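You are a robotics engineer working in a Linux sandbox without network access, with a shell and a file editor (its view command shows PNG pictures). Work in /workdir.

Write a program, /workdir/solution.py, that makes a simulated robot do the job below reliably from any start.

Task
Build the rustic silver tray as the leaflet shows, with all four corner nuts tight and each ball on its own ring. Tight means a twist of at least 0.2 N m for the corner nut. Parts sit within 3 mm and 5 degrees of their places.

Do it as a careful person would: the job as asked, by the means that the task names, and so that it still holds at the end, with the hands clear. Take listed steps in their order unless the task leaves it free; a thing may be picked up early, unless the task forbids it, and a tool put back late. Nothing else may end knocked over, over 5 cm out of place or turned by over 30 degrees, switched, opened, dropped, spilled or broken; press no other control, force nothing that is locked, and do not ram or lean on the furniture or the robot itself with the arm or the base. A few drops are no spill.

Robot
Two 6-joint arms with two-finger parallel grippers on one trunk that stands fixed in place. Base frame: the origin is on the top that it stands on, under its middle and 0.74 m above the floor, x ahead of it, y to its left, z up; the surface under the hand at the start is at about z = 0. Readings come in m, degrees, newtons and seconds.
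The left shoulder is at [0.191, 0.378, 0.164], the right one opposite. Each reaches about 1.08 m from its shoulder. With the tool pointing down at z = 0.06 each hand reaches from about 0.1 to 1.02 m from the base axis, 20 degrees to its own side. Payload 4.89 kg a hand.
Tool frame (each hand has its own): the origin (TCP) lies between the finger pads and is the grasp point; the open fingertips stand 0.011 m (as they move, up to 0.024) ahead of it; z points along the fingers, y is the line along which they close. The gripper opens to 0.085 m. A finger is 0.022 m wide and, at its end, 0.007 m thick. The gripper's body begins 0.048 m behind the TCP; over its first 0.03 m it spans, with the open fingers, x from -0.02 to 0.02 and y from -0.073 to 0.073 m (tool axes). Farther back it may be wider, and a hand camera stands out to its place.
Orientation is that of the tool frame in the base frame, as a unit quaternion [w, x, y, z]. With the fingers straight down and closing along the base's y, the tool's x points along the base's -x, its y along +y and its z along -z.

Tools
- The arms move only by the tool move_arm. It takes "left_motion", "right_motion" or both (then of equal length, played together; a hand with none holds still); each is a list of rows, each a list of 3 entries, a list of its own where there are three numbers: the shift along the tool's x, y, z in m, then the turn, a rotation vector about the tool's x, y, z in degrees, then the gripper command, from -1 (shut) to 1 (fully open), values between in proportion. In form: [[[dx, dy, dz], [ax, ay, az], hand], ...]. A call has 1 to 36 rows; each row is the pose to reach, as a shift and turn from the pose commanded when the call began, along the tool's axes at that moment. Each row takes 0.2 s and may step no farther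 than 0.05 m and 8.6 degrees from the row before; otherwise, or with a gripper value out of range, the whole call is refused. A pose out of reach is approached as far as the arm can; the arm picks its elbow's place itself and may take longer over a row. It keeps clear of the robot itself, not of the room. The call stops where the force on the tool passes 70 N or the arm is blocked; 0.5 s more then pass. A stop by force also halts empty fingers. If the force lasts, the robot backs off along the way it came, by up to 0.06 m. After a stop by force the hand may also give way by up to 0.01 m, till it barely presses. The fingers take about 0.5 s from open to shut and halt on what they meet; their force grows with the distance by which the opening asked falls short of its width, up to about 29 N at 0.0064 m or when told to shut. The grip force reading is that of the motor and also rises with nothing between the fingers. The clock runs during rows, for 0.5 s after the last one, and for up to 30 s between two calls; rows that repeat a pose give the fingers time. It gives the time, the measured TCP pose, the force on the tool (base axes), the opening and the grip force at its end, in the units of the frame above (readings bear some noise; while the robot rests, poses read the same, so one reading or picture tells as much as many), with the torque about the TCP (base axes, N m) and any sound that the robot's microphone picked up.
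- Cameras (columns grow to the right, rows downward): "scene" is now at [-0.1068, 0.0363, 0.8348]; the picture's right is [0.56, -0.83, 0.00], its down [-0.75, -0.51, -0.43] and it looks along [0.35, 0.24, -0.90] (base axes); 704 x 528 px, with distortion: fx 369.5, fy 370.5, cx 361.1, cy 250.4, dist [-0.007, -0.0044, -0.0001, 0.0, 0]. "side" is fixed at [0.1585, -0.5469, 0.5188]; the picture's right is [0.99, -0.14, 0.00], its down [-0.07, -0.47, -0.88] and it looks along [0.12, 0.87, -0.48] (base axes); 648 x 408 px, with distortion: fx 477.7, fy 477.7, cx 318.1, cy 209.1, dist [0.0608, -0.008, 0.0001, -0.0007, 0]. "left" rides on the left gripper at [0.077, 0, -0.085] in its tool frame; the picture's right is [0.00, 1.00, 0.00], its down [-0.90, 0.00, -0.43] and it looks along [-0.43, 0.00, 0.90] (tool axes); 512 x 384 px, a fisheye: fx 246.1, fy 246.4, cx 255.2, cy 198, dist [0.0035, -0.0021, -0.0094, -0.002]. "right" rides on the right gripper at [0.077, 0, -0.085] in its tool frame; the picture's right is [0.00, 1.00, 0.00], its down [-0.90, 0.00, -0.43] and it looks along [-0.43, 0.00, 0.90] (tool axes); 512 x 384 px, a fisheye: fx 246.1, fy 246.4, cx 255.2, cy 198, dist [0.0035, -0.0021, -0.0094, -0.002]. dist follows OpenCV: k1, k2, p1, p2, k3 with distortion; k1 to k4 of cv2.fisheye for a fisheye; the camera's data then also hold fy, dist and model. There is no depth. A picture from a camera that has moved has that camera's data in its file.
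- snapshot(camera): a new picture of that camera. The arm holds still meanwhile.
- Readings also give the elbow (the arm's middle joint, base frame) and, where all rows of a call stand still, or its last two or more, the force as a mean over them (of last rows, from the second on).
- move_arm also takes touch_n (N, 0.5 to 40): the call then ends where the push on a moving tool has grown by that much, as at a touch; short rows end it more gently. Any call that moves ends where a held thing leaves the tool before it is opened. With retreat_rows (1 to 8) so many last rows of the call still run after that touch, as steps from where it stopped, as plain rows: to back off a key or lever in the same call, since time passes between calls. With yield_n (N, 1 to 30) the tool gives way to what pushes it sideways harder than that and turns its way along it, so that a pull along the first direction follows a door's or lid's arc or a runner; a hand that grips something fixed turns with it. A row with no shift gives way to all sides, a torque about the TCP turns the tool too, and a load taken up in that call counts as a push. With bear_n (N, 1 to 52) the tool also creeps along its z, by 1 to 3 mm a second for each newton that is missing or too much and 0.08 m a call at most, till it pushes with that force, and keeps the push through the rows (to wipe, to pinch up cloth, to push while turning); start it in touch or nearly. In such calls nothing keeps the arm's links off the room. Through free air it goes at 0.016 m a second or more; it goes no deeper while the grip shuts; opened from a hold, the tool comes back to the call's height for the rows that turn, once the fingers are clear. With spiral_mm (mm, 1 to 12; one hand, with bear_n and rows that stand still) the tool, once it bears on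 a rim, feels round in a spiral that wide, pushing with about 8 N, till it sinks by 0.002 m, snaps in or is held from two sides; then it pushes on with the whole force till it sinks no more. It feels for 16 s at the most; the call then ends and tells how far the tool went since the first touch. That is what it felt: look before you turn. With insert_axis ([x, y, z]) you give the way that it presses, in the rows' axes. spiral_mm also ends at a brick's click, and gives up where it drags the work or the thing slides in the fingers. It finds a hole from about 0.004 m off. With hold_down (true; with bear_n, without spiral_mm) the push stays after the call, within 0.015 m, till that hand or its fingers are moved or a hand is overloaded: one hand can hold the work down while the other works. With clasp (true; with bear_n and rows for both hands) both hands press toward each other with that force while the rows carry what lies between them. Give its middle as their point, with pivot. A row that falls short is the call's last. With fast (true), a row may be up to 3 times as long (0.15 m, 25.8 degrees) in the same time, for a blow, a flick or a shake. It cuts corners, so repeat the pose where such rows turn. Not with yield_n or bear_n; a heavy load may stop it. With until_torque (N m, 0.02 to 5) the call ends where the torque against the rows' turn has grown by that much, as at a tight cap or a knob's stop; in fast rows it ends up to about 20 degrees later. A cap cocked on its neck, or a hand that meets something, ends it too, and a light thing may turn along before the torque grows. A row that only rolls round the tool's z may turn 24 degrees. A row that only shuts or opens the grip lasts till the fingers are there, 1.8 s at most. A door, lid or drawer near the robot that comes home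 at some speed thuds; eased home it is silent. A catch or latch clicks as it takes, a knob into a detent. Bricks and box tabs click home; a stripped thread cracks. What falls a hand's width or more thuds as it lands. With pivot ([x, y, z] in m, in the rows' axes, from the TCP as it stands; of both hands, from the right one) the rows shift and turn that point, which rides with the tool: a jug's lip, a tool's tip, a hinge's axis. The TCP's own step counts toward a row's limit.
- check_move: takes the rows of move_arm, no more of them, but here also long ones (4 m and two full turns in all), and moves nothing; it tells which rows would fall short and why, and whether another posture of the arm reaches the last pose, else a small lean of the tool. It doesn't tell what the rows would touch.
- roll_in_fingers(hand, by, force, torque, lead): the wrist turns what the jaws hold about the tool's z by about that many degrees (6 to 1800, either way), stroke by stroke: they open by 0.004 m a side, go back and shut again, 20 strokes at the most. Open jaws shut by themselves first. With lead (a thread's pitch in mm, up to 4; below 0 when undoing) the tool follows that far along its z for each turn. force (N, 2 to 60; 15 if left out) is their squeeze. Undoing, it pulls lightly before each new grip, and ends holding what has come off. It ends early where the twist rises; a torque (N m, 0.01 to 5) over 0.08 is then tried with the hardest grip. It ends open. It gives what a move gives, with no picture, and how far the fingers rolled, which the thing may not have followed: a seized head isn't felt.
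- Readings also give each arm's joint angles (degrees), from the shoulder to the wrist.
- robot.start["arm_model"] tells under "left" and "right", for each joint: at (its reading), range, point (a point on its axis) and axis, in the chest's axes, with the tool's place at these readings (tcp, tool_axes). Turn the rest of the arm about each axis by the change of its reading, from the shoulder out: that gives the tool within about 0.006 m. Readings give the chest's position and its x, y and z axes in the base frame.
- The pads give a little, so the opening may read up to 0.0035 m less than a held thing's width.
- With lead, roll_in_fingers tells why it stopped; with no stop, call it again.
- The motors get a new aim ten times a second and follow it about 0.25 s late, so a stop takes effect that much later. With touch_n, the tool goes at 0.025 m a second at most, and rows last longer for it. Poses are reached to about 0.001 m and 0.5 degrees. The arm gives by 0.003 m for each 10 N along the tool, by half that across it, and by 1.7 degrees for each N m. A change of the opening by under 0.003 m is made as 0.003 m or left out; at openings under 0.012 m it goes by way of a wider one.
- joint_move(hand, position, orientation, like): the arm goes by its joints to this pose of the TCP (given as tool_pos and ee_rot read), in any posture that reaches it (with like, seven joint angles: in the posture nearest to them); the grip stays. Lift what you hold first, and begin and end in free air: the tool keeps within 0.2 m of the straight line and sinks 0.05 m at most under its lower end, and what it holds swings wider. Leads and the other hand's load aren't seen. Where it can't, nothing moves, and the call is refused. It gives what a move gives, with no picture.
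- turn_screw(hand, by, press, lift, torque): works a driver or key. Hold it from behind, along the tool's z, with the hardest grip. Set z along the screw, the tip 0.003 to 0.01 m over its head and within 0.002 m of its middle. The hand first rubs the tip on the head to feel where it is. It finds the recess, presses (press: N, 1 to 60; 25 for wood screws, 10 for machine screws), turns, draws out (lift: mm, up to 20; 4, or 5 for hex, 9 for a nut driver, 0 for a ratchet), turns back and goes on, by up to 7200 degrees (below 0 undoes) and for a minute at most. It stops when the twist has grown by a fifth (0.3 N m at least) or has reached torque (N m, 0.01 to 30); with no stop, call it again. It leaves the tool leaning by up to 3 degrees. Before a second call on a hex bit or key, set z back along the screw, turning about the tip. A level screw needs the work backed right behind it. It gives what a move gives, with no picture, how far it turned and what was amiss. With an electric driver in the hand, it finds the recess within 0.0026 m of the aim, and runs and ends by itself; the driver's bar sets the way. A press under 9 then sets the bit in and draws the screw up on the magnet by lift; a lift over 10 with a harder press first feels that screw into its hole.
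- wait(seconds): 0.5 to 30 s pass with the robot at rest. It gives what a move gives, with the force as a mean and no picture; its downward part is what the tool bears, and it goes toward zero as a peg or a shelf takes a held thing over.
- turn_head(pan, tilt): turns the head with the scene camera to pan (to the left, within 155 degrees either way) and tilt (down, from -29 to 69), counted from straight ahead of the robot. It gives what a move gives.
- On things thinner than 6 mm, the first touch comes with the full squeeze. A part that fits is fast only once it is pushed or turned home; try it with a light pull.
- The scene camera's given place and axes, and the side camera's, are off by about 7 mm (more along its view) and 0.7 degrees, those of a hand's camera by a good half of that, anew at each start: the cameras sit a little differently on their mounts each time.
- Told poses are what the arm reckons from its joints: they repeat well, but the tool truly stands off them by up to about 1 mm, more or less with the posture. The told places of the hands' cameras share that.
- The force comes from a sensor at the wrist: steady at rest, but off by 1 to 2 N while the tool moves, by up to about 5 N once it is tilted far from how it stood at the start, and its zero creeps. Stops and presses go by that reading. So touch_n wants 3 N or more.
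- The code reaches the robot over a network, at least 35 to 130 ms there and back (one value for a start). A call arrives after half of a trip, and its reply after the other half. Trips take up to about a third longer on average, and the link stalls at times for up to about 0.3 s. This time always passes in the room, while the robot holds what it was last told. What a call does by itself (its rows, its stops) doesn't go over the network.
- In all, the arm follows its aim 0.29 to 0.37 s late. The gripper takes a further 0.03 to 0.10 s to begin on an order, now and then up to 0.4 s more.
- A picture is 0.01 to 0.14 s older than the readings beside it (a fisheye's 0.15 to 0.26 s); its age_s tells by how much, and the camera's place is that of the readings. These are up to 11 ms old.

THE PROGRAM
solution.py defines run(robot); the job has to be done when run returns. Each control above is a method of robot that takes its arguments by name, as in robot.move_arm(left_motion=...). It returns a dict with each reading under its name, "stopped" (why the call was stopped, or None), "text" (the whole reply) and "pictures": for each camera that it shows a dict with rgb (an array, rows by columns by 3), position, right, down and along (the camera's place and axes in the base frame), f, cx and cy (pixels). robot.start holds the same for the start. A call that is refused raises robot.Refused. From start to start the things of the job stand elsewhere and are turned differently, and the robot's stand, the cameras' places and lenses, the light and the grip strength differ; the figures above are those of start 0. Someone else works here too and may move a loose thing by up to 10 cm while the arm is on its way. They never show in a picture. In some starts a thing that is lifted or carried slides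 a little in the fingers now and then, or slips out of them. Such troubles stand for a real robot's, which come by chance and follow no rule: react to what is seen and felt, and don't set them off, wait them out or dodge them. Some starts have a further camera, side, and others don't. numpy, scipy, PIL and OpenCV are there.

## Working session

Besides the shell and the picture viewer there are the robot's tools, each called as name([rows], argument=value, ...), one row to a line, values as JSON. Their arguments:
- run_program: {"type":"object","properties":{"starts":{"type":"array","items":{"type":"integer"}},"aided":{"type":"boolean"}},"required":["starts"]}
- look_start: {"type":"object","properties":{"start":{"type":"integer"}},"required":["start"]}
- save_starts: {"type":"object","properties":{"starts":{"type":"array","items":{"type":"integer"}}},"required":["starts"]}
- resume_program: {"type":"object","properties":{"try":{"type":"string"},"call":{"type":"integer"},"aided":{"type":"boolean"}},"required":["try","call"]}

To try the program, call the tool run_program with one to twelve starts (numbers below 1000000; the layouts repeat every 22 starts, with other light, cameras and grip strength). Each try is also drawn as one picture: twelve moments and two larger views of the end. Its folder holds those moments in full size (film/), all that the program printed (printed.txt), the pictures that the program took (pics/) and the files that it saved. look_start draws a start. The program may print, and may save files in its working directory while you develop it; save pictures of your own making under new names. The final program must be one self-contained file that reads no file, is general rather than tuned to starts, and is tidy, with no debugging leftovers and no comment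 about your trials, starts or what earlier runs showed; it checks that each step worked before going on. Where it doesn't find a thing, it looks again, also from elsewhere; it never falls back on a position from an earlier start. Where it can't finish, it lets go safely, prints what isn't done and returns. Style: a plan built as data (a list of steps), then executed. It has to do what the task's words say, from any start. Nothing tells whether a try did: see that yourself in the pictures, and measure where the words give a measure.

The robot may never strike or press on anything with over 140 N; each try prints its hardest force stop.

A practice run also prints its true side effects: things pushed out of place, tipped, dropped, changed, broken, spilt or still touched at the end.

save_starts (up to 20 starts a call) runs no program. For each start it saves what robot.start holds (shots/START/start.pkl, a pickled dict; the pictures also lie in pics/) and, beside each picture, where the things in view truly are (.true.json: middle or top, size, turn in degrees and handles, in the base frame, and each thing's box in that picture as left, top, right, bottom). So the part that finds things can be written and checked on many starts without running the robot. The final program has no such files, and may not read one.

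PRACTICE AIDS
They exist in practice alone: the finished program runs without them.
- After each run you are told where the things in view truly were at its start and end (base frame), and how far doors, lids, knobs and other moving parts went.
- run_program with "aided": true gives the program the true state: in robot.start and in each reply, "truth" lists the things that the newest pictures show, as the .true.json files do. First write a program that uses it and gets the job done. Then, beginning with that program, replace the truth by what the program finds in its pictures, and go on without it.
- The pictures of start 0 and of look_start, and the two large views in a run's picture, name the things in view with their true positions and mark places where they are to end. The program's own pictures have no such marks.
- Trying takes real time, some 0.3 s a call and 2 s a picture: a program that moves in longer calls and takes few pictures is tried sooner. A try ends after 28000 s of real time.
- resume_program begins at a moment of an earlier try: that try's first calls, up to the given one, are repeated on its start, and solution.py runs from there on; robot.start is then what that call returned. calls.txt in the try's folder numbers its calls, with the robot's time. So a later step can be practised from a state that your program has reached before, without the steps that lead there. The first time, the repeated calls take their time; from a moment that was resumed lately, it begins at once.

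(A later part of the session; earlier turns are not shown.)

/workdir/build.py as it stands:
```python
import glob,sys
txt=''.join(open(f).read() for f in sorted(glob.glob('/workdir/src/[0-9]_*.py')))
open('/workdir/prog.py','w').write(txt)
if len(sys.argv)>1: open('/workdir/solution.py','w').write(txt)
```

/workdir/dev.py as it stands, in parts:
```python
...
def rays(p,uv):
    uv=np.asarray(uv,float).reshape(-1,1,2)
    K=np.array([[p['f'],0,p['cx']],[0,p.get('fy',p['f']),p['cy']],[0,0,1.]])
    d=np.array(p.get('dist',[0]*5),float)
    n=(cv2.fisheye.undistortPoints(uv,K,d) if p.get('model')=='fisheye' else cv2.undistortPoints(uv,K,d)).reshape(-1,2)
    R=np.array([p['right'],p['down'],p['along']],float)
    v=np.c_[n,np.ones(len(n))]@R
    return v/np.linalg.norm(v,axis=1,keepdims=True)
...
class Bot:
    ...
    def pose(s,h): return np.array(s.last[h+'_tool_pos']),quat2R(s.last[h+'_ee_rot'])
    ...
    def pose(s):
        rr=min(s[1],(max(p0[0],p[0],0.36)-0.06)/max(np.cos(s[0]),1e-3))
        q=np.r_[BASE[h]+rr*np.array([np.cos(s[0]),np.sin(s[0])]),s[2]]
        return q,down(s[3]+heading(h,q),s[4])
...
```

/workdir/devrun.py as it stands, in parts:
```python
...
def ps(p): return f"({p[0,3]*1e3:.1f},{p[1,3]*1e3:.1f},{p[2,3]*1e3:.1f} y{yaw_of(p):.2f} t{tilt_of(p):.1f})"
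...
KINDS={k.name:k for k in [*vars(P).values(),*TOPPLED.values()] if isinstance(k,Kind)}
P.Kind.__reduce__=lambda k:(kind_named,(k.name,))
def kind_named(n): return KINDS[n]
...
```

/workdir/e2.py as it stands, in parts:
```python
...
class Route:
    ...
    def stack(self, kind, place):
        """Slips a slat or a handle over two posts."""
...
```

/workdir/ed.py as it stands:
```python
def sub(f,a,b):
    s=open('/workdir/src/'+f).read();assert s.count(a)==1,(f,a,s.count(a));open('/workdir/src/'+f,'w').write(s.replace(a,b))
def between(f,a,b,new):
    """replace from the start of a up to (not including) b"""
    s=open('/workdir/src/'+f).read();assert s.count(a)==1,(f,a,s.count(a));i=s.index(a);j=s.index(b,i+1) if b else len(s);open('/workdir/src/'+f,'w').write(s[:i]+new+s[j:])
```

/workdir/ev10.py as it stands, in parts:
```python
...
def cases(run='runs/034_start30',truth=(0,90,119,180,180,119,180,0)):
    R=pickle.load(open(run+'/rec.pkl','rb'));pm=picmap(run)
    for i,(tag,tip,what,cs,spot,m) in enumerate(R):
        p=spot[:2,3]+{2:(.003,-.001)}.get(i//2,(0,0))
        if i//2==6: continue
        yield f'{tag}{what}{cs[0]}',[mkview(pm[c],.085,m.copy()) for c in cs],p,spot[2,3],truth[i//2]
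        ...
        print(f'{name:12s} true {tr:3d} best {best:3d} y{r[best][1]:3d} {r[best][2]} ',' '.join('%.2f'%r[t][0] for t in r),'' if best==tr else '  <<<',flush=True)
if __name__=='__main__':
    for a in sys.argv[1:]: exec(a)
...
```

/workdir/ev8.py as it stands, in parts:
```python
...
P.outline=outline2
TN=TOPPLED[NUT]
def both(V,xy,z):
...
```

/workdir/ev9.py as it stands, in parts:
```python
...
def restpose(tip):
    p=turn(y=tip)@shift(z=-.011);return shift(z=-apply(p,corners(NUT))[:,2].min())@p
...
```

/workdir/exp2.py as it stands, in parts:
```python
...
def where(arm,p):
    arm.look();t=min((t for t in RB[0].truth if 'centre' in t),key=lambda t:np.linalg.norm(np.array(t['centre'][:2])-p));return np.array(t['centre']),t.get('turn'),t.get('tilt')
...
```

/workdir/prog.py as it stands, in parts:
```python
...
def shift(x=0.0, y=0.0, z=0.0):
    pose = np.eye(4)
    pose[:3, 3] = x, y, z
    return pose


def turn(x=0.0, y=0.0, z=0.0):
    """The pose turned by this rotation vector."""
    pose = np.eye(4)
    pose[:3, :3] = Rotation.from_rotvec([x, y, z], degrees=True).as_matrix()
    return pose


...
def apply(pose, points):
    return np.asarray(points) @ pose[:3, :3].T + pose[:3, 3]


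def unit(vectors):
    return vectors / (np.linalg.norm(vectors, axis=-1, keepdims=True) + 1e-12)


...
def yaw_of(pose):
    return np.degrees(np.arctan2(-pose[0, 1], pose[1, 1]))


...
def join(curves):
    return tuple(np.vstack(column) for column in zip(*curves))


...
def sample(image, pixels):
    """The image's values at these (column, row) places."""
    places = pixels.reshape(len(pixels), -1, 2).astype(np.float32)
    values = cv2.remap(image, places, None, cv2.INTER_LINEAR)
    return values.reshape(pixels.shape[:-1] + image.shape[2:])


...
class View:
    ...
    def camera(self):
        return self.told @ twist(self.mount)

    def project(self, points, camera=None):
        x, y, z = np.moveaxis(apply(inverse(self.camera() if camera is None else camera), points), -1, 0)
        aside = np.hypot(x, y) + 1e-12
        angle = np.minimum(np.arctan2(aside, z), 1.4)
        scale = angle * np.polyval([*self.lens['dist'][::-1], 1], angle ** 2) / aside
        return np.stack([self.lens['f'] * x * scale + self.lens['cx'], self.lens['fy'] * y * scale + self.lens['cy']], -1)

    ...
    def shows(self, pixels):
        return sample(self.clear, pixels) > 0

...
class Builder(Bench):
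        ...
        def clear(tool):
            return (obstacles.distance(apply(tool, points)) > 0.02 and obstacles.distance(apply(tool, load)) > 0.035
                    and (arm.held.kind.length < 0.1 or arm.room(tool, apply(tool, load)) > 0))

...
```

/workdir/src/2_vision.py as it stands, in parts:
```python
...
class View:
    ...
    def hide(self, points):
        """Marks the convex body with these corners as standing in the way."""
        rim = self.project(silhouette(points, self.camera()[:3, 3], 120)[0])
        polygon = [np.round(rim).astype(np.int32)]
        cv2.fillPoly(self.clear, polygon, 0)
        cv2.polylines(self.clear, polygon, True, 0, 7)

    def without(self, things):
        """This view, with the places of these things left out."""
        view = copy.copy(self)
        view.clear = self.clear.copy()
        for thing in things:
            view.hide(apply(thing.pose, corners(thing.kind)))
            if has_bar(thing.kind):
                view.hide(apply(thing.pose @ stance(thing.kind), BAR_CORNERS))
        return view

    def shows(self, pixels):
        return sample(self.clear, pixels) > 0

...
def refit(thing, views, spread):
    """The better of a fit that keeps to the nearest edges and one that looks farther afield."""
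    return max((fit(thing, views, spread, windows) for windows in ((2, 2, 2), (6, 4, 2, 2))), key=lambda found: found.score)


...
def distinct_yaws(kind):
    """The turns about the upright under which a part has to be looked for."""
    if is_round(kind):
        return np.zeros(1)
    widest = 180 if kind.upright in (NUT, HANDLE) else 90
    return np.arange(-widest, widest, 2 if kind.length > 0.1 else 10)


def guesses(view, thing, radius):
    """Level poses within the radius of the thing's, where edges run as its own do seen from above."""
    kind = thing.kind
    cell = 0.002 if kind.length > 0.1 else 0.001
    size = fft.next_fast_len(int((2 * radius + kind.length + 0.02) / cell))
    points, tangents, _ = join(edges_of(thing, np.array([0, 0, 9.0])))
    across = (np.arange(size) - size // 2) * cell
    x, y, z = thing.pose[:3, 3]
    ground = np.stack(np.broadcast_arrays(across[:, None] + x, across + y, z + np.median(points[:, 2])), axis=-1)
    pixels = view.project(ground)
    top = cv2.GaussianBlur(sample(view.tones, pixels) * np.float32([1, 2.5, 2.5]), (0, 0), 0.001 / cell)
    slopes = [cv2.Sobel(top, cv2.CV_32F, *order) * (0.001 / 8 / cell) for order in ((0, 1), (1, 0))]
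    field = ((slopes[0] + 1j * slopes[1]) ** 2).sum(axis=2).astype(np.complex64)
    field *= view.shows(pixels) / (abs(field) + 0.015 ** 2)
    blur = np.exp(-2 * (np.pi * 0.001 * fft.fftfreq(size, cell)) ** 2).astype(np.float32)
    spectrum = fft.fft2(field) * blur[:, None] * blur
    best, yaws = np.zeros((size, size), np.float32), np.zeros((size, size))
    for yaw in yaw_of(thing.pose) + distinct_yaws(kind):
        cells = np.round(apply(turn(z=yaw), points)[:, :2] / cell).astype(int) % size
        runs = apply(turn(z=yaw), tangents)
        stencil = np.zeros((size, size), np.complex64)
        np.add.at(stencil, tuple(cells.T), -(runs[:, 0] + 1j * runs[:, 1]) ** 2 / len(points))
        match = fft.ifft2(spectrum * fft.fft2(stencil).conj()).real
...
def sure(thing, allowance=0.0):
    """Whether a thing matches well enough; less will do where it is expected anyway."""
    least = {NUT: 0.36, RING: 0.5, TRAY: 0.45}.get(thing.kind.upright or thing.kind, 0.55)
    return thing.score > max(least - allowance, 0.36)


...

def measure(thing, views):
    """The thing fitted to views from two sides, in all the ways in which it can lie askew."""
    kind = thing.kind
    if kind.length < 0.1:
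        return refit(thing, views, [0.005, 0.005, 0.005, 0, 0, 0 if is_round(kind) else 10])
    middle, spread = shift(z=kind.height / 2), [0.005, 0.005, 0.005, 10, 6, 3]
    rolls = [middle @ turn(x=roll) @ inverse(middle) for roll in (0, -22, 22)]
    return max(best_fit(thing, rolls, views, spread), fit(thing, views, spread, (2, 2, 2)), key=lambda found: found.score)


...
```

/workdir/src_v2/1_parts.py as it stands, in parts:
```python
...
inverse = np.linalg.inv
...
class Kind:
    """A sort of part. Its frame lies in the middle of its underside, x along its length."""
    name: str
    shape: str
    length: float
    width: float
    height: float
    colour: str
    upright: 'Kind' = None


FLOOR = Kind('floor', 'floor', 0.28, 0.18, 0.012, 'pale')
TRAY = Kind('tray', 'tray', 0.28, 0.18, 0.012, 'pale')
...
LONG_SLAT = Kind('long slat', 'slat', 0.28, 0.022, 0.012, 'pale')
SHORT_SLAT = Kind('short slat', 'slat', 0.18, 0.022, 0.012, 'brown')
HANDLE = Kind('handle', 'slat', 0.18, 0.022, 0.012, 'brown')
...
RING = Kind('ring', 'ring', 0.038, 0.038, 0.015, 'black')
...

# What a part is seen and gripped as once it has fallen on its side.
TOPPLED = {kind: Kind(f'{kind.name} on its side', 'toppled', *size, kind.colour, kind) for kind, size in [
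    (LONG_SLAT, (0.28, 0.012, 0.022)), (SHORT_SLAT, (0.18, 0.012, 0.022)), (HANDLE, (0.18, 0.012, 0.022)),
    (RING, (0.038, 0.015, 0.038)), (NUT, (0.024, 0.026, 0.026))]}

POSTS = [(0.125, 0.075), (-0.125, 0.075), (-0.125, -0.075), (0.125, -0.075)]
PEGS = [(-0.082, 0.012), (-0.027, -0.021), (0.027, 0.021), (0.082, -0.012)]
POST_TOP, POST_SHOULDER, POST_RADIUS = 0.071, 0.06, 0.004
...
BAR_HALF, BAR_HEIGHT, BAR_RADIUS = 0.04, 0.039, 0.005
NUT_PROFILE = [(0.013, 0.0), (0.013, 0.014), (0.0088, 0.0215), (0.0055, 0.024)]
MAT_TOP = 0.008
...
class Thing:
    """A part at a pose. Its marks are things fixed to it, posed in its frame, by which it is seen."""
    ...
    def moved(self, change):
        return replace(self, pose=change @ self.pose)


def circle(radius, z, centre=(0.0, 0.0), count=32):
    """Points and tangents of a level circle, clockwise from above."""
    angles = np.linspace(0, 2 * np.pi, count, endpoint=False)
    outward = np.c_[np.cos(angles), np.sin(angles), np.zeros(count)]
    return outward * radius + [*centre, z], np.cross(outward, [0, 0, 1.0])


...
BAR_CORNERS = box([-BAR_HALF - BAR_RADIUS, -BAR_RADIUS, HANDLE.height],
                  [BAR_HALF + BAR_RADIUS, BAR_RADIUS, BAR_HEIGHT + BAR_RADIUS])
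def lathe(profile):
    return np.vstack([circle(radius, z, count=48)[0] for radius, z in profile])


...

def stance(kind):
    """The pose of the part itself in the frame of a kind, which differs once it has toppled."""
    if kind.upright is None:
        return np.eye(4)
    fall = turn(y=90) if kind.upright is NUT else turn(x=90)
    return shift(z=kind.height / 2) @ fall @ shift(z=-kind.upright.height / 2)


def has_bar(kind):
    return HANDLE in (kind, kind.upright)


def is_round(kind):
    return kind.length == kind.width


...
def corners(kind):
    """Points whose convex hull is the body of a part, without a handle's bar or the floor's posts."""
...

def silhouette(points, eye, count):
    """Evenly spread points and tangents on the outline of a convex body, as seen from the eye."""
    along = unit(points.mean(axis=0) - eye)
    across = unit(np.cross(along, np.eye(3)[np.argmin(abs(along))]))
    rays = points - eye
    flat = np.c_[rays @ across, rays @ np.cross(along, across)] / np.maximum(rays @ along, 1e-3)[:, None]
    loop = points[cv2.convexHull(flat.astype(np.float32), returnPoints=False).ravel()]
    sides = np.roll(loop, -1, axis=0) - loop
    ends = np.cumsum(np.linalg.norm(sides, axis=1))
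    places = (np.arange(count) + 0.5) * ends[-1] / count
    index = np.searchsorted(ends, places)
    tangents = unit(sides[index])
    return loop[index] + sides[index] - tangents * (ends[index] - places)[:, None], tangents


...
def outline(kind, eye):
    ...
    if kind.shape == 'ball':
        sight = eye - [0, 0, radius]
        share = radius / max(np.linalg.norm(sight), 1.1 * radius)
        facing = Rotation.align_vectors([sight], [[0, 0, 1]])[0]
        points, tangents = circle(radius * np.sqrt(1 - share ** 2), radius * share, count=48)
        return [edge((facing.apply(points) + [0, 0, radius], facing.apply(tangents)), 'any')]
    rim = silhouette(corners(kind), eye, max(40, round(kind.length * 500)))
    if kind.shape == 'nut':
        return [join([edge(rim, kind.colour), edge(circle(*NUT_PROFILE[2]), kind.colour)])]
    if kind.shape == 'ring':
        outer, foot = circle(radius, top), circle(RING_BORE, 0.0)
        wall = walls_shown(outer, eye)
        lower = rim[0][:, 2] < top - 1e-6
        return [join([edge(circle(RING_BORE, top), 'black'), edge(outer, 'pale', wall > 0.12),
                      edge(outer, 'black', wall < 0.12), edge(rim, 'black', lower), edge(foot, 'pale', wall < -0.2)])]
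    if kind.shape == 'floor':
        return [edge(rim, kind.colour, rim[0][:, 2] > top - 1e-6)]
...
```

View /workdir/v/m1.png

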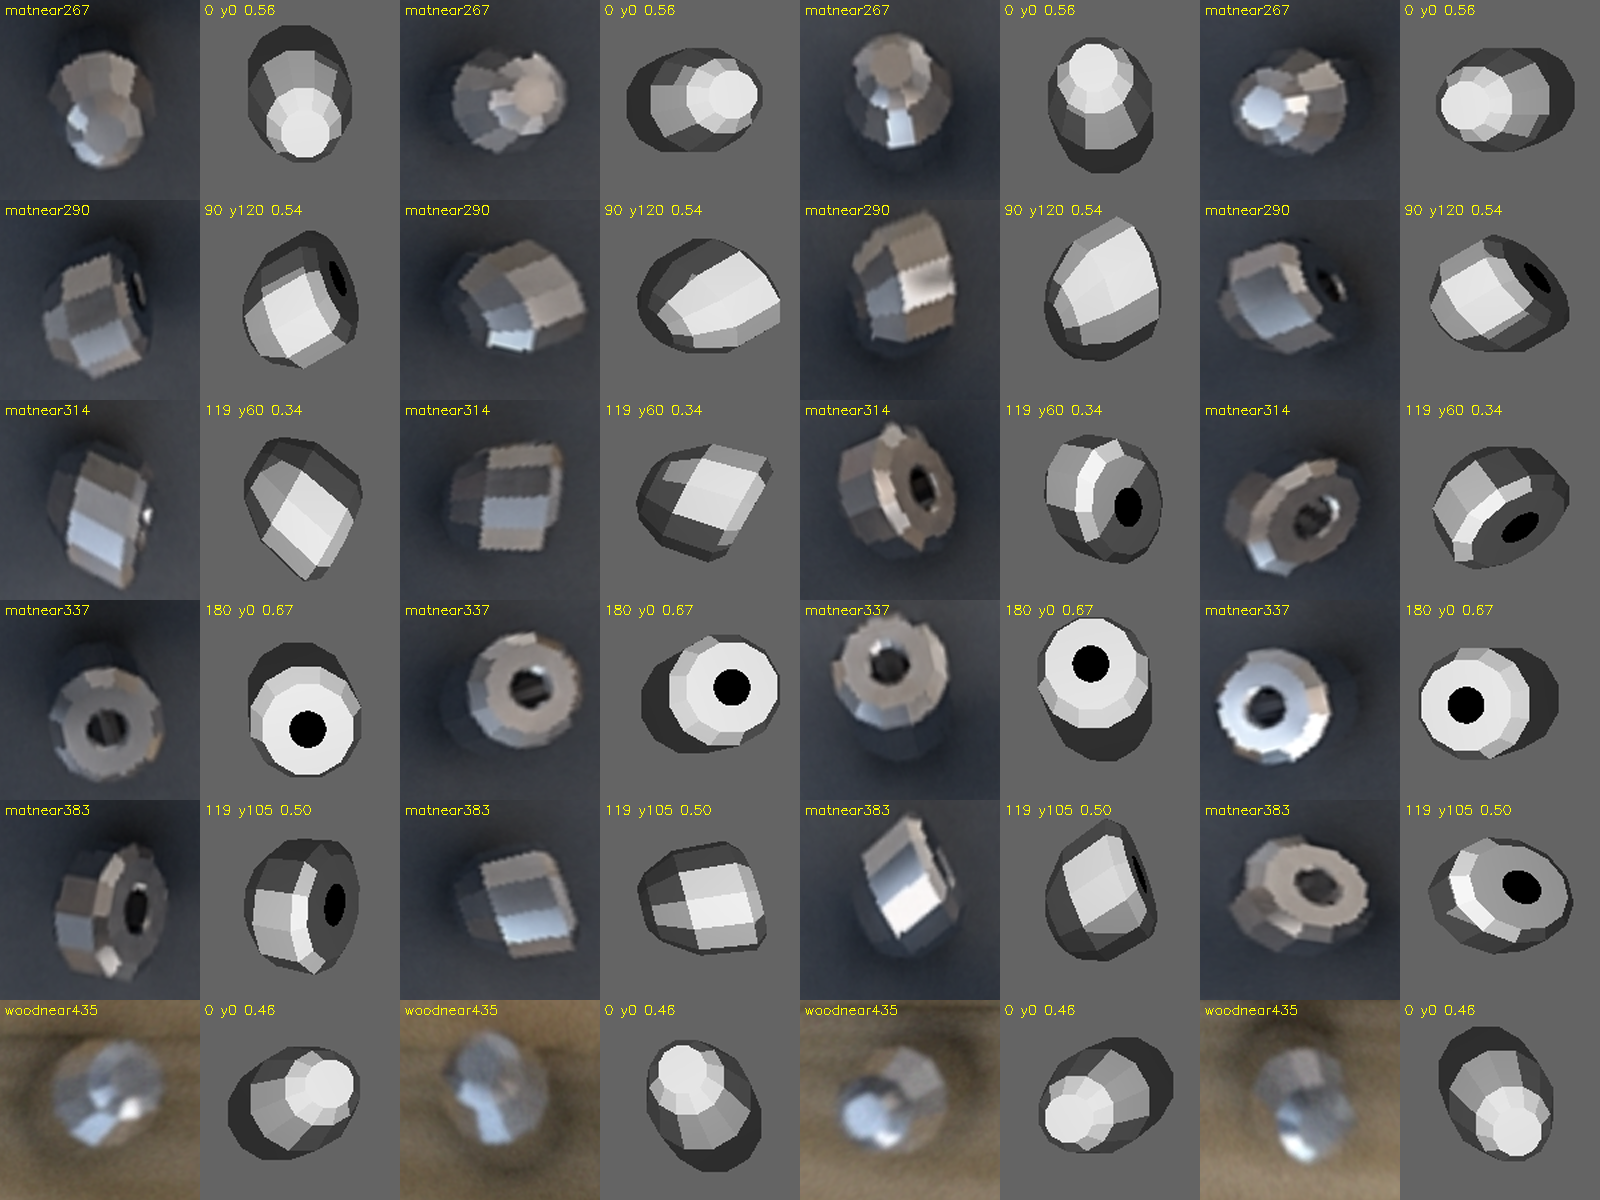

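```bash
cd /workdir && cat > ev11.py <<'E'
from t15 import *
import ev9,ev10,itertools
from ev10 import restpose
CFG=dict(lo=-.85,hi=.05,win=.018,cw=1.5,eps=.03,blur=.7,fl=.04)
FN,FD=ev9.FN,ev9.FD
def render(pose,eye,points):
    e=apply(inverse(pose),eye);rays=unit(apply(inverse(pose),points)-e).astype(np.float32)
    along=rays@FN.T;t=(FD-FN@e).astype(np.float32)/along
    enter=np.where(along<0,t,-9);face=enter.argmax(-1);depth=enter.max(-1)
    hit=depth<np.where(along>0,t,9).min(-1)
    n=FN[face];up=(rays-2*(rays*n).sum(-1,keepdims=True)*n)@pose[2,:3]
    bore=hit&(face==0)&(np.linalg.norm((e+rays*depth[...,None])[...,:2],axis=-1)<.0044)
    return hit,up,bore,n
def field(im,eps):
    im=cv2.GaussianBlur(im.astype(np.float32),(0,0),CFG['blur']);s=[cv2.Sobel(im,cv2.CV_32F,*o)/8 for o in((0,1),(1,0))]
    f=((s[0]+1j*s[1])**2).sum(-1);f=f/(abs(f)+eps**2);return np.dstack([f.real,f.imag]).astype(np.float32)
def maps(v,xy,z,poses,reach=8):
    R=22;g=np.arange(-R-reach,R+reach+1)*.001
    G=np.stack(np.broadcast_arrays(g[:,None]+xy[0],g+xy[1],z+.013),-1);px=v.project(G)
    sh=v.shows(px).astype(np.float32)[...,None]
    im=sample(v.tones,px)*np.float32([1,CFG['cw'],CFG['cw']]);fp=field(im,CFG['eps'])*sh
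    im=np.concatenate([im*sh,sh],-1);sq=(im[...,:3]**2).sum(-1)
    eye=v.camera()[:3,3];core=G[reach:-reach,reach:-reach];mid=G[R+reach,R+reach]
    win=(np.linalg.norm(np.cross(core-mid,unit(mid-eye)),axis=-1)<CFG['win']).astype(np.float32)
    F=lambda a,k:cv2.filter2D(a,-1,k.astype(np.float32))[R:-R,R:-R]
    tot=F(im,win);n=tot[...,3];mean=tot[...,:3]/(n[...,None]+1e-2);var=F(sq,win)-(tot[...,:3]*mean).sum(-1)
    fe=np.sqrt(F((fp**2).sum(-1),win)+1)
    out=[]
    for p in poses:
        hit,up,bore,nrm=render(shift(*xy,z)@p,eye,core);sky=hit*~bore*np.clip((up-CFG['lo'])/(CFG['hi']-CFG['lo']),0,1)
        X=np.stack([hit,sky]+[bore]*CFG.get('bore',0),-1).astype(np.float32);X=cv2.GaussianBlur(X,(0,0),.8);X=(X-(X*win[...,None]).sum((0,1))/win.sum())*win[...,None]
        Q=X.reshape(-1,X.shape[-1]);L=np.linalg.cholesky(Q.T@Q+np.eye(X.shape[-1]));X=X@inverse(L).T
        e=0
        for k in range(X.shape[-1]):
            s=F(im,X[...,k]);c=s[...,:3]-mean*s[...,3:]
            if k==1: c[...,0]=np.maximum(c[...,0],0)
            e=e+(c**2).sum(-1)
        fm=field(np.dstack([nrm*(hit&~bore)[...,None]]),.1)
        ed=(F(fp[...,0],fm[...,0])+F(fp[...,1],fm[...,1]))/np.sqrt((fm**2).sum())/fe
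        out.append([e/(var+n*CFG['fl']**2+1e-3),ed])
    return np.array(out),n/win.sum()
def rank(V,xy,z,tips=(0,90,119,143,180),step=10,reach=9):
    H=[(t,y) for t in tips for y in range(0,360 if t%180 else 30,step)]
    M=[maps(v,xy,z,[turn(z=y)@restpose(t) for t,y in H],reach) for v in V]
    S=sum(m*w for m,w in M)/sum(w for m,w in M);out=[]
    for T in (S[:,0],S[:,1],(S[:,0]+S[:,1])/2):
        res={}
        for (t,y),s in zip(H,T):
            if s.max()>res.get(t,(-1,))[0]: res[t]=(s.max(),y,np.array(np.unravel_index(s.argmax(),s.shape))-reach)
        out.append(res)
    return out
def report(C,**k):
    for name,V,p,z,tr in C:
        line=f'{name:12s} {tr:3d}'
        for r in rank(V,p,z,**k):
            best=max(r,key=lambda t:r[t][0]);line+=f' | {best:3d} y{r[best][1]:3d} '+' '.join('%2.0f'%(100*r[t][0]) for t in r)+('  ' if best==tr else ' <')
        print(line,flush=True)
if __name__=='__main__':
    half=int(sys.argv[1])
    for a in sys.argv[2:]: exec(a)
    C=list(itertools.chain(ev10.cases(),itertools.islice(ev9.cases(),3,28)));report(C[:18] if half==0 else C[18:])
E
cat > both.sh <<'E'
export OMP_NUM_THREADS=1 OPENBLAS_NUM_THREADS=1
f=$1; shift; python3 $f 0 "$@" > o1.txt 2>&1 & python3 $f 1 "$@" > o2.txt 2>&1; wait; cat o1.txt o2.txt
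E
time sh both.sh ev11.py
```

```text
matfar263      0 |   0 y  0 85 71 73 38 34   | 180 y 10 43 37 34 47 49 < |   0 y 10 64 52 51 39 41  
matnear267     0 |   0 y 10 77 70 62 55 51   |   0 y  0 47 33 37 31 29   |   0 y  0 62 51 48 42 40  
matfar286     90 |  90 y 10 73 79 74 52 48   | 180 y 10 37 55 36 52 57 < |  90 y110 55 66 53 49 52  
matnear290    90 |  90 y110 41 66 45 52 51   |  90 y110 25 48 28 37 35   |  90 y110 32 57 35 42 43  
matfar310    119 | 119 y 80 52 48 61 41 30   | 119 y 80 26 29 38 32 30   | 119 y 80 37 38 49 33 30  
matnear314   119 | 119 y 70 35 41 45 45 33   | 119 y 80 26 29 34 30 22   | 119 y 70 30 35 40 37 27  
matfar333    180 | 180 y  0 61 75 66 71 84   | 180 y 10 49 52 40 54 73   | 180 y  0 55 63 53 62 78  
matnear337   180 | 180 y 10 27 39 31 50 80   | 180 y 10 26 29 23 36 59   | 180 y 10 24 34 24 42 70  
matfar356    180 | 180 y  0 64 78 69 76 82   | 180 y  0 48 49 42 57 72   | 180 y  0 56 63 54 66 77  
matnear360   180 | 180 y  0 26 42 32 49 81   | 180 y  0 28 31 23 39 63   | 180 y  0 25 36 27 43 72  
matfar379    119 | 119 y110 57 58 69 38 29   | 119 y120 25 35 41 38 35   | 119 y110 37 41 55 33 32  
matnear383   119 | 119 y110 45 54 62 62 51   | 119 y110 28 33 46 37 32   | 119 y110 35 43 53 48 41  
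woodfar431     0 |   0 y 10 76 69 71 46 38   | 180 y  0 47 43 40 55 60 < |   0 y  0 61 56 55 46 48  
woodnear435    0 |   0 y  0 62 57 53 50 44   |   0 y  0 42 34 35 33 30   |   0 y  0 52 44 43 39 37  
33:260       143 | 180 y 20 51 63 53 66 72 < | 180 y  0 44 46 38 54 68 < | 180 y  0 47 54 43 58 70 <
33:270       143 | 180 y 20 65 67 61 65 71 < | 180 y  0 55 53 46 58 69 < | 180 y  0 59 59 50 58 70 <
33:295       143 | 180 y 20 59 69 60 69 78 < | 180 y  0 44 47 39 54 72 < | 180 y  0 51 58 48 60 75 <
33:304       143 | 180 y  0 54 56 53 57 66 < | 180 y 20 45 46 37 56 64 < | 180 y 20 49 50 43 55 64 <
33:332       180 | 180 y 20 64 76 65 77 83   | 180 y  0 47 51 42 63 74   | 180 y  0 54 63 53 69 79  
33:340       180 | 180 y  0 57 69 65 75 80   | 143 y300 42 46 53 67 63 < | 180 y  0 49 54 57 71 71  
33:368       180 | 180 y 10 60 73 64 74 84   | 180 y  0 48 49 40 54 73   | 180 y  0 54 61 52 63 79  
33:376       180 |  90 y160 82 83 83 82 79 < | 180 y  0 51 54 47 60 65   | 180 y  0 67 68 63 69 72  
32.33:500      0 | 119 y270 37 30 39 25 16 < |   0 y  0 44 37 31 39 40   |   0 y  0 40 32 34 26 23  
32.33:514      0 | 119 y270 39 30 43 24 15 < |   0 y  0 45 36 32 43 42   |   0 y  0 41 33 37 25 22  
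32.37:500     90 | 119 y260 38 42 48 30 17 < |  90 y150 38 48 36 44 44   |  90 y160 38 42 40 31 30  
32.37:514     90 |  90 y290 33 47 43 31 22   |  90 y160 32 44 34 40 42   |  90 y300 31 39 35 31 31  
32.37:542     90 | 119 y280 21 21 33 17 13 < |  90 y150 31 46 37 40 44   | 119 y270 25 29 32 25 25 <
32.37:677     90 | 119 y270 28 28 39 20 17 < |  90 y150 41 55 39 45 47   |  90 y150 35 41 38 30 29  
32.37:681     90 | 119 y280 25 24 36 21 11 < |  90 y150 30 53 37 42 44   |  90 y150 27 35 33 28 24  
32.40:461     90 | 119 y230 33 35 42 30 22 < |  90 y310 33 48 34 36 38   |  90 y310 31 40 36 25 22  
32.40:473     90 | 119 y290 29 35 38 19 11 < |  90 y300 31 50 32 39 37   |  90 y300 29 41 33 21 19  
32.33:701    119 | 119 y310 24 23 28 22 19   | 143 y 60 20 31 33 34 30 < | 119 y190 21 25 26 26 24  
32.33:747    119 | 119 y190 21 18 26 19 18   | 119 y190 25 33 39 32 32   | 119 y190 21 23 32 24 23  
32.30:515     90 |  90 y190 62 66 64 52 46   | 180 y  0 45 57 40 52 62 < |  90 y210 53 60 51 49 54  
32.40:371      0 |   0 y 20 68 63 63 48 41   | 180 y  0 45 42 40 52 53 < |   0 y  0 56 53 51 46 47  
32.40:502      0 |   0 y  0 68 64 63 51 44   | 180 y  0 49 44 36 50 53 < |   0 y  0 58 53 49 47 48  
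32.30:246      0 |   0 y 20 83 73 75 49 38   | 180 y 10 42 38 38 51 51 < |   0 y 10 62 53 55 41 44  
32.30:317      0 |   0 y 20 84 74 78 45 37   | 180 y 10 46 39 37 51 52 < |   0 y  0 65 54 56 42 43  
32.37:337      0 |   0 y 20 79 70 74 49 40   |   0 y 10 53 41 39 49 51   |   0 y 10 66 55 56 45 45  
real	1m10.146s
user	2m5.257s
sys	0m1.811s
```

```bash
cd /workdir && rm -rf src_v3 && cp -r src src_v3 && cat ed.py && cat > e1.py <<'E'
from ed import *
f='src/1_parts.py'
sub(f,"""    upright: 'Kind' = None
""","""    upright: 'Kind' = None
    tip: float = 0.0
""")
sub(f,'''    """A sort of part. Its frame lies in the middle of its underside, x along its length."""''',
'''    """A sort of part. Its frame lies in the middle of its underside, x along its length.

    A part that has toppled is a kind of its own, which names the upright one and the angle by which it tipped.
    """''')
between(f,"# What a part is seen and gripped as once","POSTS = [","""TOPPLED = [Kind(f'toppled {kind.name}', 'toppled', *size, kind.colour, kind, tip) for kind, tip, size in [
    (LONG_SLAT, 90, (0.28, 0.012, 0.022)), (SHORT_SLAT, 90, (0.18, 0.012, 0.022)), (HANDLE, 90, (0.18, 0.012, 0.022)),
    (RING, 90, (0.038, 0.015, 0.038)),
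    (NUT, 90, (0.024, 0.026, 0.026)), (NUT, 119, (0.027, 0.026, 0.028)), (NUT, 180, (0.026, 0.026, 0.024))]]

""")
sub(f,"NUT_PROFILE = [(0.013, 0.0), (0.013, 0.014), (0.0088, 0.0215), (0.0055, 0.024)]",
"NUT_PROFILE, NUT_BORE = [(0.0103, 0.0), (0.013, 0.0025), (0.013, 0.014), (0.0088, 0.0215), (0.0055, 0.024)], 0.0044")
sub(f,"circle(*NUT_PROFILE[2])","circle(*NUT_PROFILE[-2])")
between(f,"def stance(kind):","def has_bar",'''def part_of(kind):
    return kind.upright or kind


def ways_to_lie(kind):
    return [kind] + [other for other in TOPPLED if other.upright is kind]


@functools.lru_cache
def tipped(kind, angle):
    """The pose of a part that is tipped by this angle and touches the level z = 0 under its middle."""
    pose = (turn(y=angle) if kind is NUT else turn(x=angle)) @ shift(z=-kind.height / 2)
    return shift(z=-apply(pose, corners(kind))[:, 2].min()) @ pose


def stance(kind):
    """The pose of the part itself in the frame of a kind, which differs once it has toppled."""
    return tipped(part_of(kind), kind.tip)


''')
sub(f,"return HANDLE in (kind, kind.upright)","return part_of(kind) is HANDLE")
sub(f,'''def silhouette(points''','''def hulls(thing):
    """The corners of the convex bodies that a thing is made of, in the base frame; of the tray, only the posts."""
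    if thing.kind is TRAY:
        return [apply(thing.pose @ shift(*post), lathe([(POST_RADIUS, 0), (POST_RADIUS, POST_TOP)])) for post in POSTS]
    bar = [apply(thing.pose @ stance(thing.kind), BAR_CORNERS)] if has_bar(thing.kind) else []
    return [apply(thing.pose, corners(thing.kind))] + bar


@functools.lru_cache
def nut_facets():
    """The outward normals of a cap nut's facets, its underside first, and their distances from its origin."""
    profile = np.array([(0, 0), *NUT_PROFILE, (0, NUT.height)])
    planes = [(*turn(z=angle)[:2, 0] * rise, -run, rise * radius - run * z)
              for (radius, z), (run, rise) in zip(profile, unit(np.diff(profile, axis=0)))
              for angle in range(0, 360, 30 if rise else 360)]
    return np.float32(planes)[:, :3], np.float32(planes)[:, 3]


def render_nut(pose, eye, points):
    """Looks from the eye through these points at a cap nut, which is a dull mirror.

    Returns where the nut is met, how much of the bright room it mirrors there, and its normals; its bore is blank.
    """
    normals, distances = nut_facets()
    eye = apply(inverse(pose), eye).astype(np.float32)
    rays = unit(apply(inverse(pose), points) - eye).astype(np.float32)
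    slants = rays @ normals.T
    depths = (distances - normals @ eye) / slants
    entries = np.where(slants < 0, depths, -9)
    facet, depth = entries.argmax(axis=-1), entries.max(axis=-1)
    met = depth < np.where(slants > 0, depths, 9).min(axis=-1)
    bore = (facet == 0) & (np.linalg.norm((eye + rays * depth[..., None])[..., :2], axis=-1) < NUT_BORE)
    normals = normals[facet] * (met & ~bore)[..., None]
    upward = (rays - 2 * (rays * normals).sum(axis=-1, keepdims=True) * normals) @ pose[2, :3]
    return met, (met & ~bore) * np.clip((upward + 0.85) / 0.9, 0, 1), normals


def silhouette(points''')

f='src/2_vision.py'
between(f,"    def without(self, things):","    def shows(",'''    def without(self, things, above=0.0):
        """This view, with the places of these things left out, as far as they stand above a height."""
        view = copy.copy(self)
        view.clear = self.clear.copy()
        for hull in (hull for thing in things for hull in hulls(thing)):
            if hull[:, 2].max() > above + 0.002:
                view.hide(np.maximum(hull, [-9, -9, above]))
        return view

''')
sub(f,'''def guesses(view, thing, radius):''','''def level_grid(middle, across):
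    """The points of a square, level grid round a middle."""
    return np.stack(np.broadcast_arrays(across[:, None], across, 0.0), axis=-1) + middle


def edge_field(image, blur, faint):
    """The edges in an image as complex numbers: twice their direction, and a size that nears 1 unless they are faint."""
    image = cv2.GaussianBlur(np.float32(image), (0, 0), blur)
    down, right = (cv2.Sobel(image, cv2.CV_32F, *order) / 8 for order in ((0, 1), (1, 0)))
    field = ((down + 1j * right) ** 2).sum(axis=2).astype(np.complex64)
    return field / (abs(field) + faint ** 2)


def guesses(view, thing, radius):''')
between(f,"    x, y, z = thing.pose[:3, 3]\n    ground","    blur = np.exp(",'''    z = thing.pose[2, 3]
    ground = level_grid(thing.pose[:3, 3] + [0, 0, np.median(points[:, 2])], across)
    pixels = view.project(ground)
    field = edge_field(sample(view.tones, pixels) * [1, 2.5, 2.5], 0.001 / cell, 15 * cell) * view.shows(pixels)
''')
sub(f,"""    widest = 180 if kind.upright in (NUT, HANDLE) else 90
""","""    widest = 180 if kind.upright is HANDLE else 90
""")
sub(f,".get(thing.kind.upright or thing.kind, 0.55)",".get(part_of(thing.kind), 0.55)")
between(f,"def measure(thing, views):","    middle, spread = shift(z=kind",'''def nut_likeness(view, middle, poses):
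    """How like a cap nut the view is, by shading and by edges, for each pose and each shift by whole millimetres.

    Returns these likenesses, and how much of the nut the view would show at each shift.
    """
    reach, size = 9, 45
    ground = level_grid(middle, np.arange(-reach - size // 2, reach + size // 2 + 1) * 0.001)
    pixels, eye, core = view.project(ground), view.camera()[:3, 3], ground[reach:-reach, reach:-reach]
    inside = np.linalg.norm(np.cross(core - middle, unit(middle - eye)), axis=-1) < 0.018
    tones = sample(view.tones, pixels) * np.float32([1, 1.5, 1.5])
    shown, tones, edges = (np.lib.stride_tricks.sliding_window_view(image, (size, size), (0, 1))[..., inside]
                           for image in (view.shows(pixels)[..., None], tones, edge_field(tones, 0.7, 0.03)))
    tones = (tones - (tones * shown).sum(axis=-1, keepdims=True) / (shown.sum(axis=-1, keepdims=True) + 1)) * shown
    edges = edges * shown[:, :, 0]
    renders = [render_nut(pose, eye, core) for pose in poses]
    shades = np.array([cv2.GaussianBlur(np.float32(np.dstack(render[:2])), (0, 0), 0.8)[inside] for render in renders])
    shades = np.linalg.qr(shades - shades.mean(axis=1, keepdims=True))[0]
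    facets = unit(np.array([edge_field(render[2], 0.7, 0.1)[inside] for render in renders]))
    explained = (np.tensordot(np.float32(tones), shades, (3, 1)) ** 2).sum(axis=(2, 4))
    shading = explained / ((tones ** 2).sum(axis=(2, 3))[..., None] + 0.04 ** 2 * inside.sum())
    return (shading + 2 * (unit(edges) @ facets.conj().T).real) / 3, shown.mean(axis=-1)


def measure_nut(point, views):
    """The cap nut near a point, in the way of lying that the views bear out best."""
    found = []
    for z in (0.0, MAT_TOP, FLOOR.height):
        nuts = [Thing(kind, shift(*point, z) @ turn(z=yaw))
                for kind in ways_to_lie(NUT) for yaw in range(0, 30 if is_round(kind) else 360, 12)]
        poses = [nut.pose @ stance(nut.kind) for nut in nuts]
        maps = [nut_likeness(view, np.r_[point, z + 0.013], poses) for view in views]
        scores = sum(likeness * shown for likeness, shown in maps) / np.maximum(sum(shown for _, shown in maps), 1.5)
        *cell, index = np.unravel_index(scores.argmax(), scores.shape)
        found.append(replace(nuts[index].moved(shift(*(np.array(cell) - len(scores) // 2) * 0.001)), score=scores.max()))
    return max(found, key=lambda nut: nut.score)


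def measure(thing, views):
    """The thing fitted to views from several sides, in all the ways in which it can lie askew."""
    kind = thing.kind
    if kind.length < 0.1:
        return refit(thing, views, [0.005, 0.005, 0.005, 0, 0, 0 if is_round(kind) else 10])
''')
E
python3 e1.py && python3 build.py && sed -i 's/^KINDS=.*/KINDS={k.name+("%d"%k.tip if k.tip>90 else ""):k for k in [*vars(P).values(),*TOPPLED] if isinstance(k,Kind)}\nKINDS.update({k.upright.name+" on its side":k for k in TOPPLED if k.tip==90})/; s/(kind_named,(k.name,))/(kind_named,(k.name+("%d"%k.tip if k.tip>90 else ""),))/' devrun.py && cat > ev12.py <<'E'
from t15 import *
import ev9,ev10,itertools
if __name__=='__main__':
    half=int(sys.argv[1])
    C=list(itertools.chain(ev10.cases(),itertools.islice(ev9.cases(),3,40)))
    for name,V,p,z,tr in (C[:22] if half==0 else C[22:]):
        tr=180 if tr==143 else tr
        t0=time.time();n=measure_nut(np.array(p),V);print(f'{name:12s} {tr:3d} z{z*1e3:.0f} -> {n.kind.tip:3.0f}',ps(n.pose),'%.2f'%n.score,'' if tr==n.kind.tip else '<<<','%.1fs'%(time.time()-t0),flush=True)
E
time sh both.sh ev12.py
```

```text
def sub(f,a,b):
    s=open('/workdir/src/'+f).read();assert s.count(a)==1,(f,a,s.count(a));open('/workdir/src/'+f,'w').write(s.replace(a,b))
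def between(f,a,b,new):
    """replace from the start of a up to (not including) b"""
    s=open('/workdir/src/'+f).read();assert s.count(a)==1,(f,a,s.count(a));i=s.index(a);j=s.index(b,i+1) if b else len(s);open('/workdir/src/'+f,'w').write(s[:i]+new+s[j:])
python3.13: can't open file '/workdir/ev12.py': [Errno 2] No such file or directory
python3.13: can't open file '/workdir/ev12.py': [Errno 2] No such file or directoryTraceback (most recent call last):
  File "/workdir/e1.py", line 3, in <module>
    sub(f,"""    upright: 'Kind' = None
    ~~~^^^^^^^^^^^^^^^^^^^^^^^^^^^^^^^^
    ""","""    upright: 'Kind' = None
    ^^^^^^^^^^^^^^^^^^^^^^^^^^^^^^^^^
        tip: float = 0.0
        ^^^^^^^^^^^^^^^^
    """)
    ^^^^
  File "/workdir/ed.py", line 2, in sub
    s=open('/workdir/src/'+f).read();assert s.count(a)==1,(f,a,s.count(a));open('/workdir/src/'+f,'w').write(s.replace(a,b))
      ~~~~^^^^^^^^^^^^^^^^^^^
FileNotFoundError: [Errno 2] No such file or directory: '/workdir/src/src/1_parts.py'

real	0m0.094s
user	0m0.042s
sys	0m0.032s
```

```bash
cd /workdir && sed -i "s#f='src/#f='#" e1.py && python3 e1.py && python3 build.py && sed -i 's/^KINDS=.*/KINDS={k.name+("%d"%k.tip if k.tip>90 else ""):k for k in [*vars(P).values(),*TOPPLED] if isinstance(k,Kind)}\nKINDS.update({k.upright.name+" on its side":k for k in TOPPLED if k.tip==90})/; s/(kind_named,(k.name,))/(kind_named,(k.name+("%d"%k.tip if k.tip>90 else ""),))/' devrun.py && cat > ev12.py <<'E'
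from t15 import *
import ev9,ev10,itertools
if __name__=='__main__':
    half=int(sys.argv[1])
    C=list(itertools.chain(ev10.cases(),itertools.islice(ev9.cases(),3,40)))
    for name,V,p,z,tr in (C[:22] if half==0 else C[22:]):
        tr=180 if tr==143 else tr
        t0=time.time();n=measure_nut(np.array(p),V);print(f'{name:12s} {tr:3d} z{z*1e3:.0f} -> {n.kind.tip:3.0f}',ps(n.pose),'%.2f'%n.score,'' if tr==n.kind.tip else '<<<','%.1fs'%(time.time()-t0),flush=True)
E
sed -i 's/^TN=TOPPLED\[NUT\]//' ev8.py; time sh both.sh ev12.py
```

```text
matfar263      0 z8 ->   0 (366.2,23.0,8.0 y12.00 t0.0) 0.57  1.0s
matnear267     0 z8 ->   0 (366.2,23.0,8.0 y-0.00 t0.0) 0.57  2.1s
matfar286     90 z8 ->  90 (370.2,23.0,12.0 y108.00 t0.0) 0.63  1.1s
matnear290    90 z8 ->  90 (371.2,22.0,12.0 y108.00 t0.0) 0.56  2.1s
matfar310    119 z8 -> 119 (361.2,22.0,12.0 y72.00 t0.0) 0.45  1.0s
matnear314   119 z8 -> 119 (361.2,22.0,12.0 y72.00 t0.0) 0.45  2.1s
matfar333    180 z8 -> 180 (375.2,23.0,12.0 y-0.00 t0.0) 0.77  1.0s
matnear337   180 z8 -> 180 (376.2,23.0,8.0 y12.00 t0.0) 0.65  2.2s
matfar356    180 z8 -> 180 (364.2,28.0,12.0 y-0.00 t0.0) 0.77  1.2s
matnear360   180 z8 -> 180 (364.2,28.0,8.0 y-0.00 t0.0) 0.69  2.1s
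matfar379    119 z8 -> 119 (364.2,26.0,8.0 y120.00 t0.0) 0.50  1.0s
matnear383   119 z8 -> 119 (366.2,27.0,12.0 y108.00 t0.0) 0.53  2.3s
woodfar431     0 z0 ->   0 (248.0,301.0,0.0 y-0.00 t0.0) 0.57  1.1s
woodnear435    0 z0 ->   0 (248.0,301.0,0.0 y-0.00 t0.0) 0.49  2.4s
33:260       180 z8 -> 180 (433.0,34.0,8.0 y-0.00 t0.0) 0.69  2.0s
33:270       180 z8 -> 180 (435.0,34.0,0.0 y-0.00 t0.0) 0.47  0.6s
33:295       180 z8 -> 180 (331.0,53.0,8.0 y-0.00 t0.0) 0.74  2.1s
33:304       180 z8 -> 180 (331.0,52.0,8.0 y24.00 t0.0) 0.64  1.0s
33:332       180 z8 -> 180 (396.0,158.0,8.0 y-0.00 t0.0) 0.77  2.0s
33:340       180 z8 -> 180 (395.0,159.0,8.0 y-0.00 t0.0) 0.68  1.0s
33:368       180 z8 -> 180 (324.0,154.0,8.0 y-0.00 t0.0) 0.77  2.1s
33:376       180 z8 -> 180 (324.0,154.0,12.0 y-0.00 t0.0) 0.51  1.0s
32.33:500      0 z12 ->   0 (360.0,-177.0,12.0 y-0.00 t0.0) 0.42  1.3s
32.33:514      0 z12 ->   0 (360.0,-178.0,12.0 y-0.00 t0.0) 0.43  1.1s
32.37:500     90 z12 ->  90 (327.0,-238.0,12.0 y156.00 t0.0) 0.45  1.0s
32.37:514     90 z12 ->  90 (326.0,-238.0,12.0 y156.00 t0.0) 0.41  1.0s
32.37:542     90 z12 -> 180 (326.0,-242.0,12.0 y12.00 t0.0) 0.34 <<< 1.1s
32.37:677     90 z12 ->  90 (327.0,-239.0,12.0 y156.00 t0.0) 0.45  0.9s
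32.37:681     90 z12 ->  90 (328.0,-237.0,12.0 y156.00 t0.0) 0.40  1.0s
32.40:461     90 z12 ->  90 (374.0,417.0,12.0 y-48.00 t0.0) 0.41  1.1s
32.40:473     90 z12 ->  90 (375.0,417.0,12.0 y-48.00 t0.0) 0.44  1.0s
32.33:701    119 z0 -> 119 (332.0,-385.0,0.0 y108.00 t0.0) 0.11  1.1s
32.33:747    119 z0 -> 119 (330.0,-378.0,0.0 y-168.00 t0.0) 0.22  1.1s
32.30:515     90 z0 ->  90 (515.0,-300.0,0.0 y-156.00 t0.0) 0.59  1.1s
32.40:371      0 z8 ->   0 (454.0,96.0,8.0 y24.00 t0.0) 0.53  1.0s
32.40:502      0 z8 ->   0 (455.0,96.0,8.0 y24.00 t0.0) 0.55  1.0s
32.30:246      0 z8 ->   0 (331.6,-524.3,8.0 y12.00 t0.0) 0.57  1.1s
32.30:317      0 z8 ->   0 (427.8,-518.3,8.0 y-0.00 t0.0) 0.59  1.1s
32.37:337      0 z8 ->   0 (257.1,-623.1,8.0 y12.00 t0.0) 0.62  1.0s
32.37:405      0 z8 ->   0 (499.2,-611.9,8.0 y12.00 t0.0) 0.56  1.1s
32.40:276      0 z8 ->   0 (438.7,69.1,8.0 y24.00 t0.0) 0.62  1.3s
32.40:290      0 z8 ->   0 (281.8,28.2,8.0 y12.00 t0.0) 0.61  1.2s
32.27:440      0 z8 ->   0 (404.8,-523.0,8.0 y12.00 t0.0) 0.60  1.1s
32.27:455      0 z8 ->   0 (478.9,-523.6,8.0 y12.00 t0.0) 0.60  0.9s
32.36:357      0 z8 ->   0 (436.9,64.4,8.0 y-0.00 t0.0) 0.60  0.9s
32.36:425      0 z8 ->   0 (298.1,34.1,8.0 y12.00 t0.0) 0.59  1.1s
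30.17:301      0 z8 ->   0 (353.2,27.4,8.0 y12.00 t0.0) 0.56  1.0s
30.17:378      0 z8 ->   0 (183.8,38.3,8.0 y-0.00 t0.0) 0.58  1.1s
real	0m42.222s
user	1m10.376s
sys	0m2.459s
```

```bash
cd /workdir && cat > t18.py <<'E'
from t15 import *
import ev10,itertools
from scipy.optimize import minimize
C=[c for c in ev10.cases() if 'near' in c[0] and 'mat' in c[0]]
base=[(n,V,measure_nut(np.array(p),V)) for n,V,p,z,tr in C]
def ev(x):
    P.NUT_PROFILE[:]=np.array([(x[0],0),(x[1],x[2]),(x[1],x[3]),(x[4],x[5]),(x[6],x[7])])*1e-3
    object.__setattr__(NUT,'height',x[7]*1e-3);P.nut_facets.cache_clear();P.tipped.cache_clear();out=[]
    for n,V,t in base:
        poses=[shift(*t.pose[:2,3],.008)@turn(z=yaw_of(t.pose)+d)@stance(t.kind) for d in(-6,0,6)]
        M=[nut_likeness(v,np.r_[t.pose[:2,3],.021],poses) for v in V];out.append((sum(l*s for l,s in M)/sum(s for l,s in M)).max())
    return np.array(out)
x=np.array([10.3,13,2.5,14,8.8,21.5,5.5,24]);best=ev(x);print(best)
for step in (.8,.8,.4,.4):
    for k in range(8):
        for s in (step,-step):
            y=x.copy();y[k]+=s;r=ev(y)
            if r.mean()>best.mean(): x,best=y,r;break
    print(x,best,best.mean(),flush=True)
E
time python3 t18.py
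```

```text
[0.59 0.54 0.51 0.67 0.7  0.51]
[ 9.5 13.8  1.7 14.8  9.6 21.5  4.7 24. ] [0.61 0.6  0.56 0.66 0.69 0.56] 0.6128711561602548
[10.3 13.8  1.7 14.8  8.8 22.3  4.7 24. ] [0.63 0.6  0.57 0.67 0.69 0.56] 0.6207790788930952
[10.3 13.4  2.1 15.2  8.8 22.3  4.3 24. ] [0.65 0.59 0.57 0.68 0.71 0.56] 0.6246096317469432
[ 9.9 13.4  2.1 15.2  8.8 22.3  4.3 24. ] [0.65 0.59 0.57 0.69 0.71 0.56] 0.6261729624428621
real	1m29.324s
user	2m35.483s
sys	0m8.990s
```

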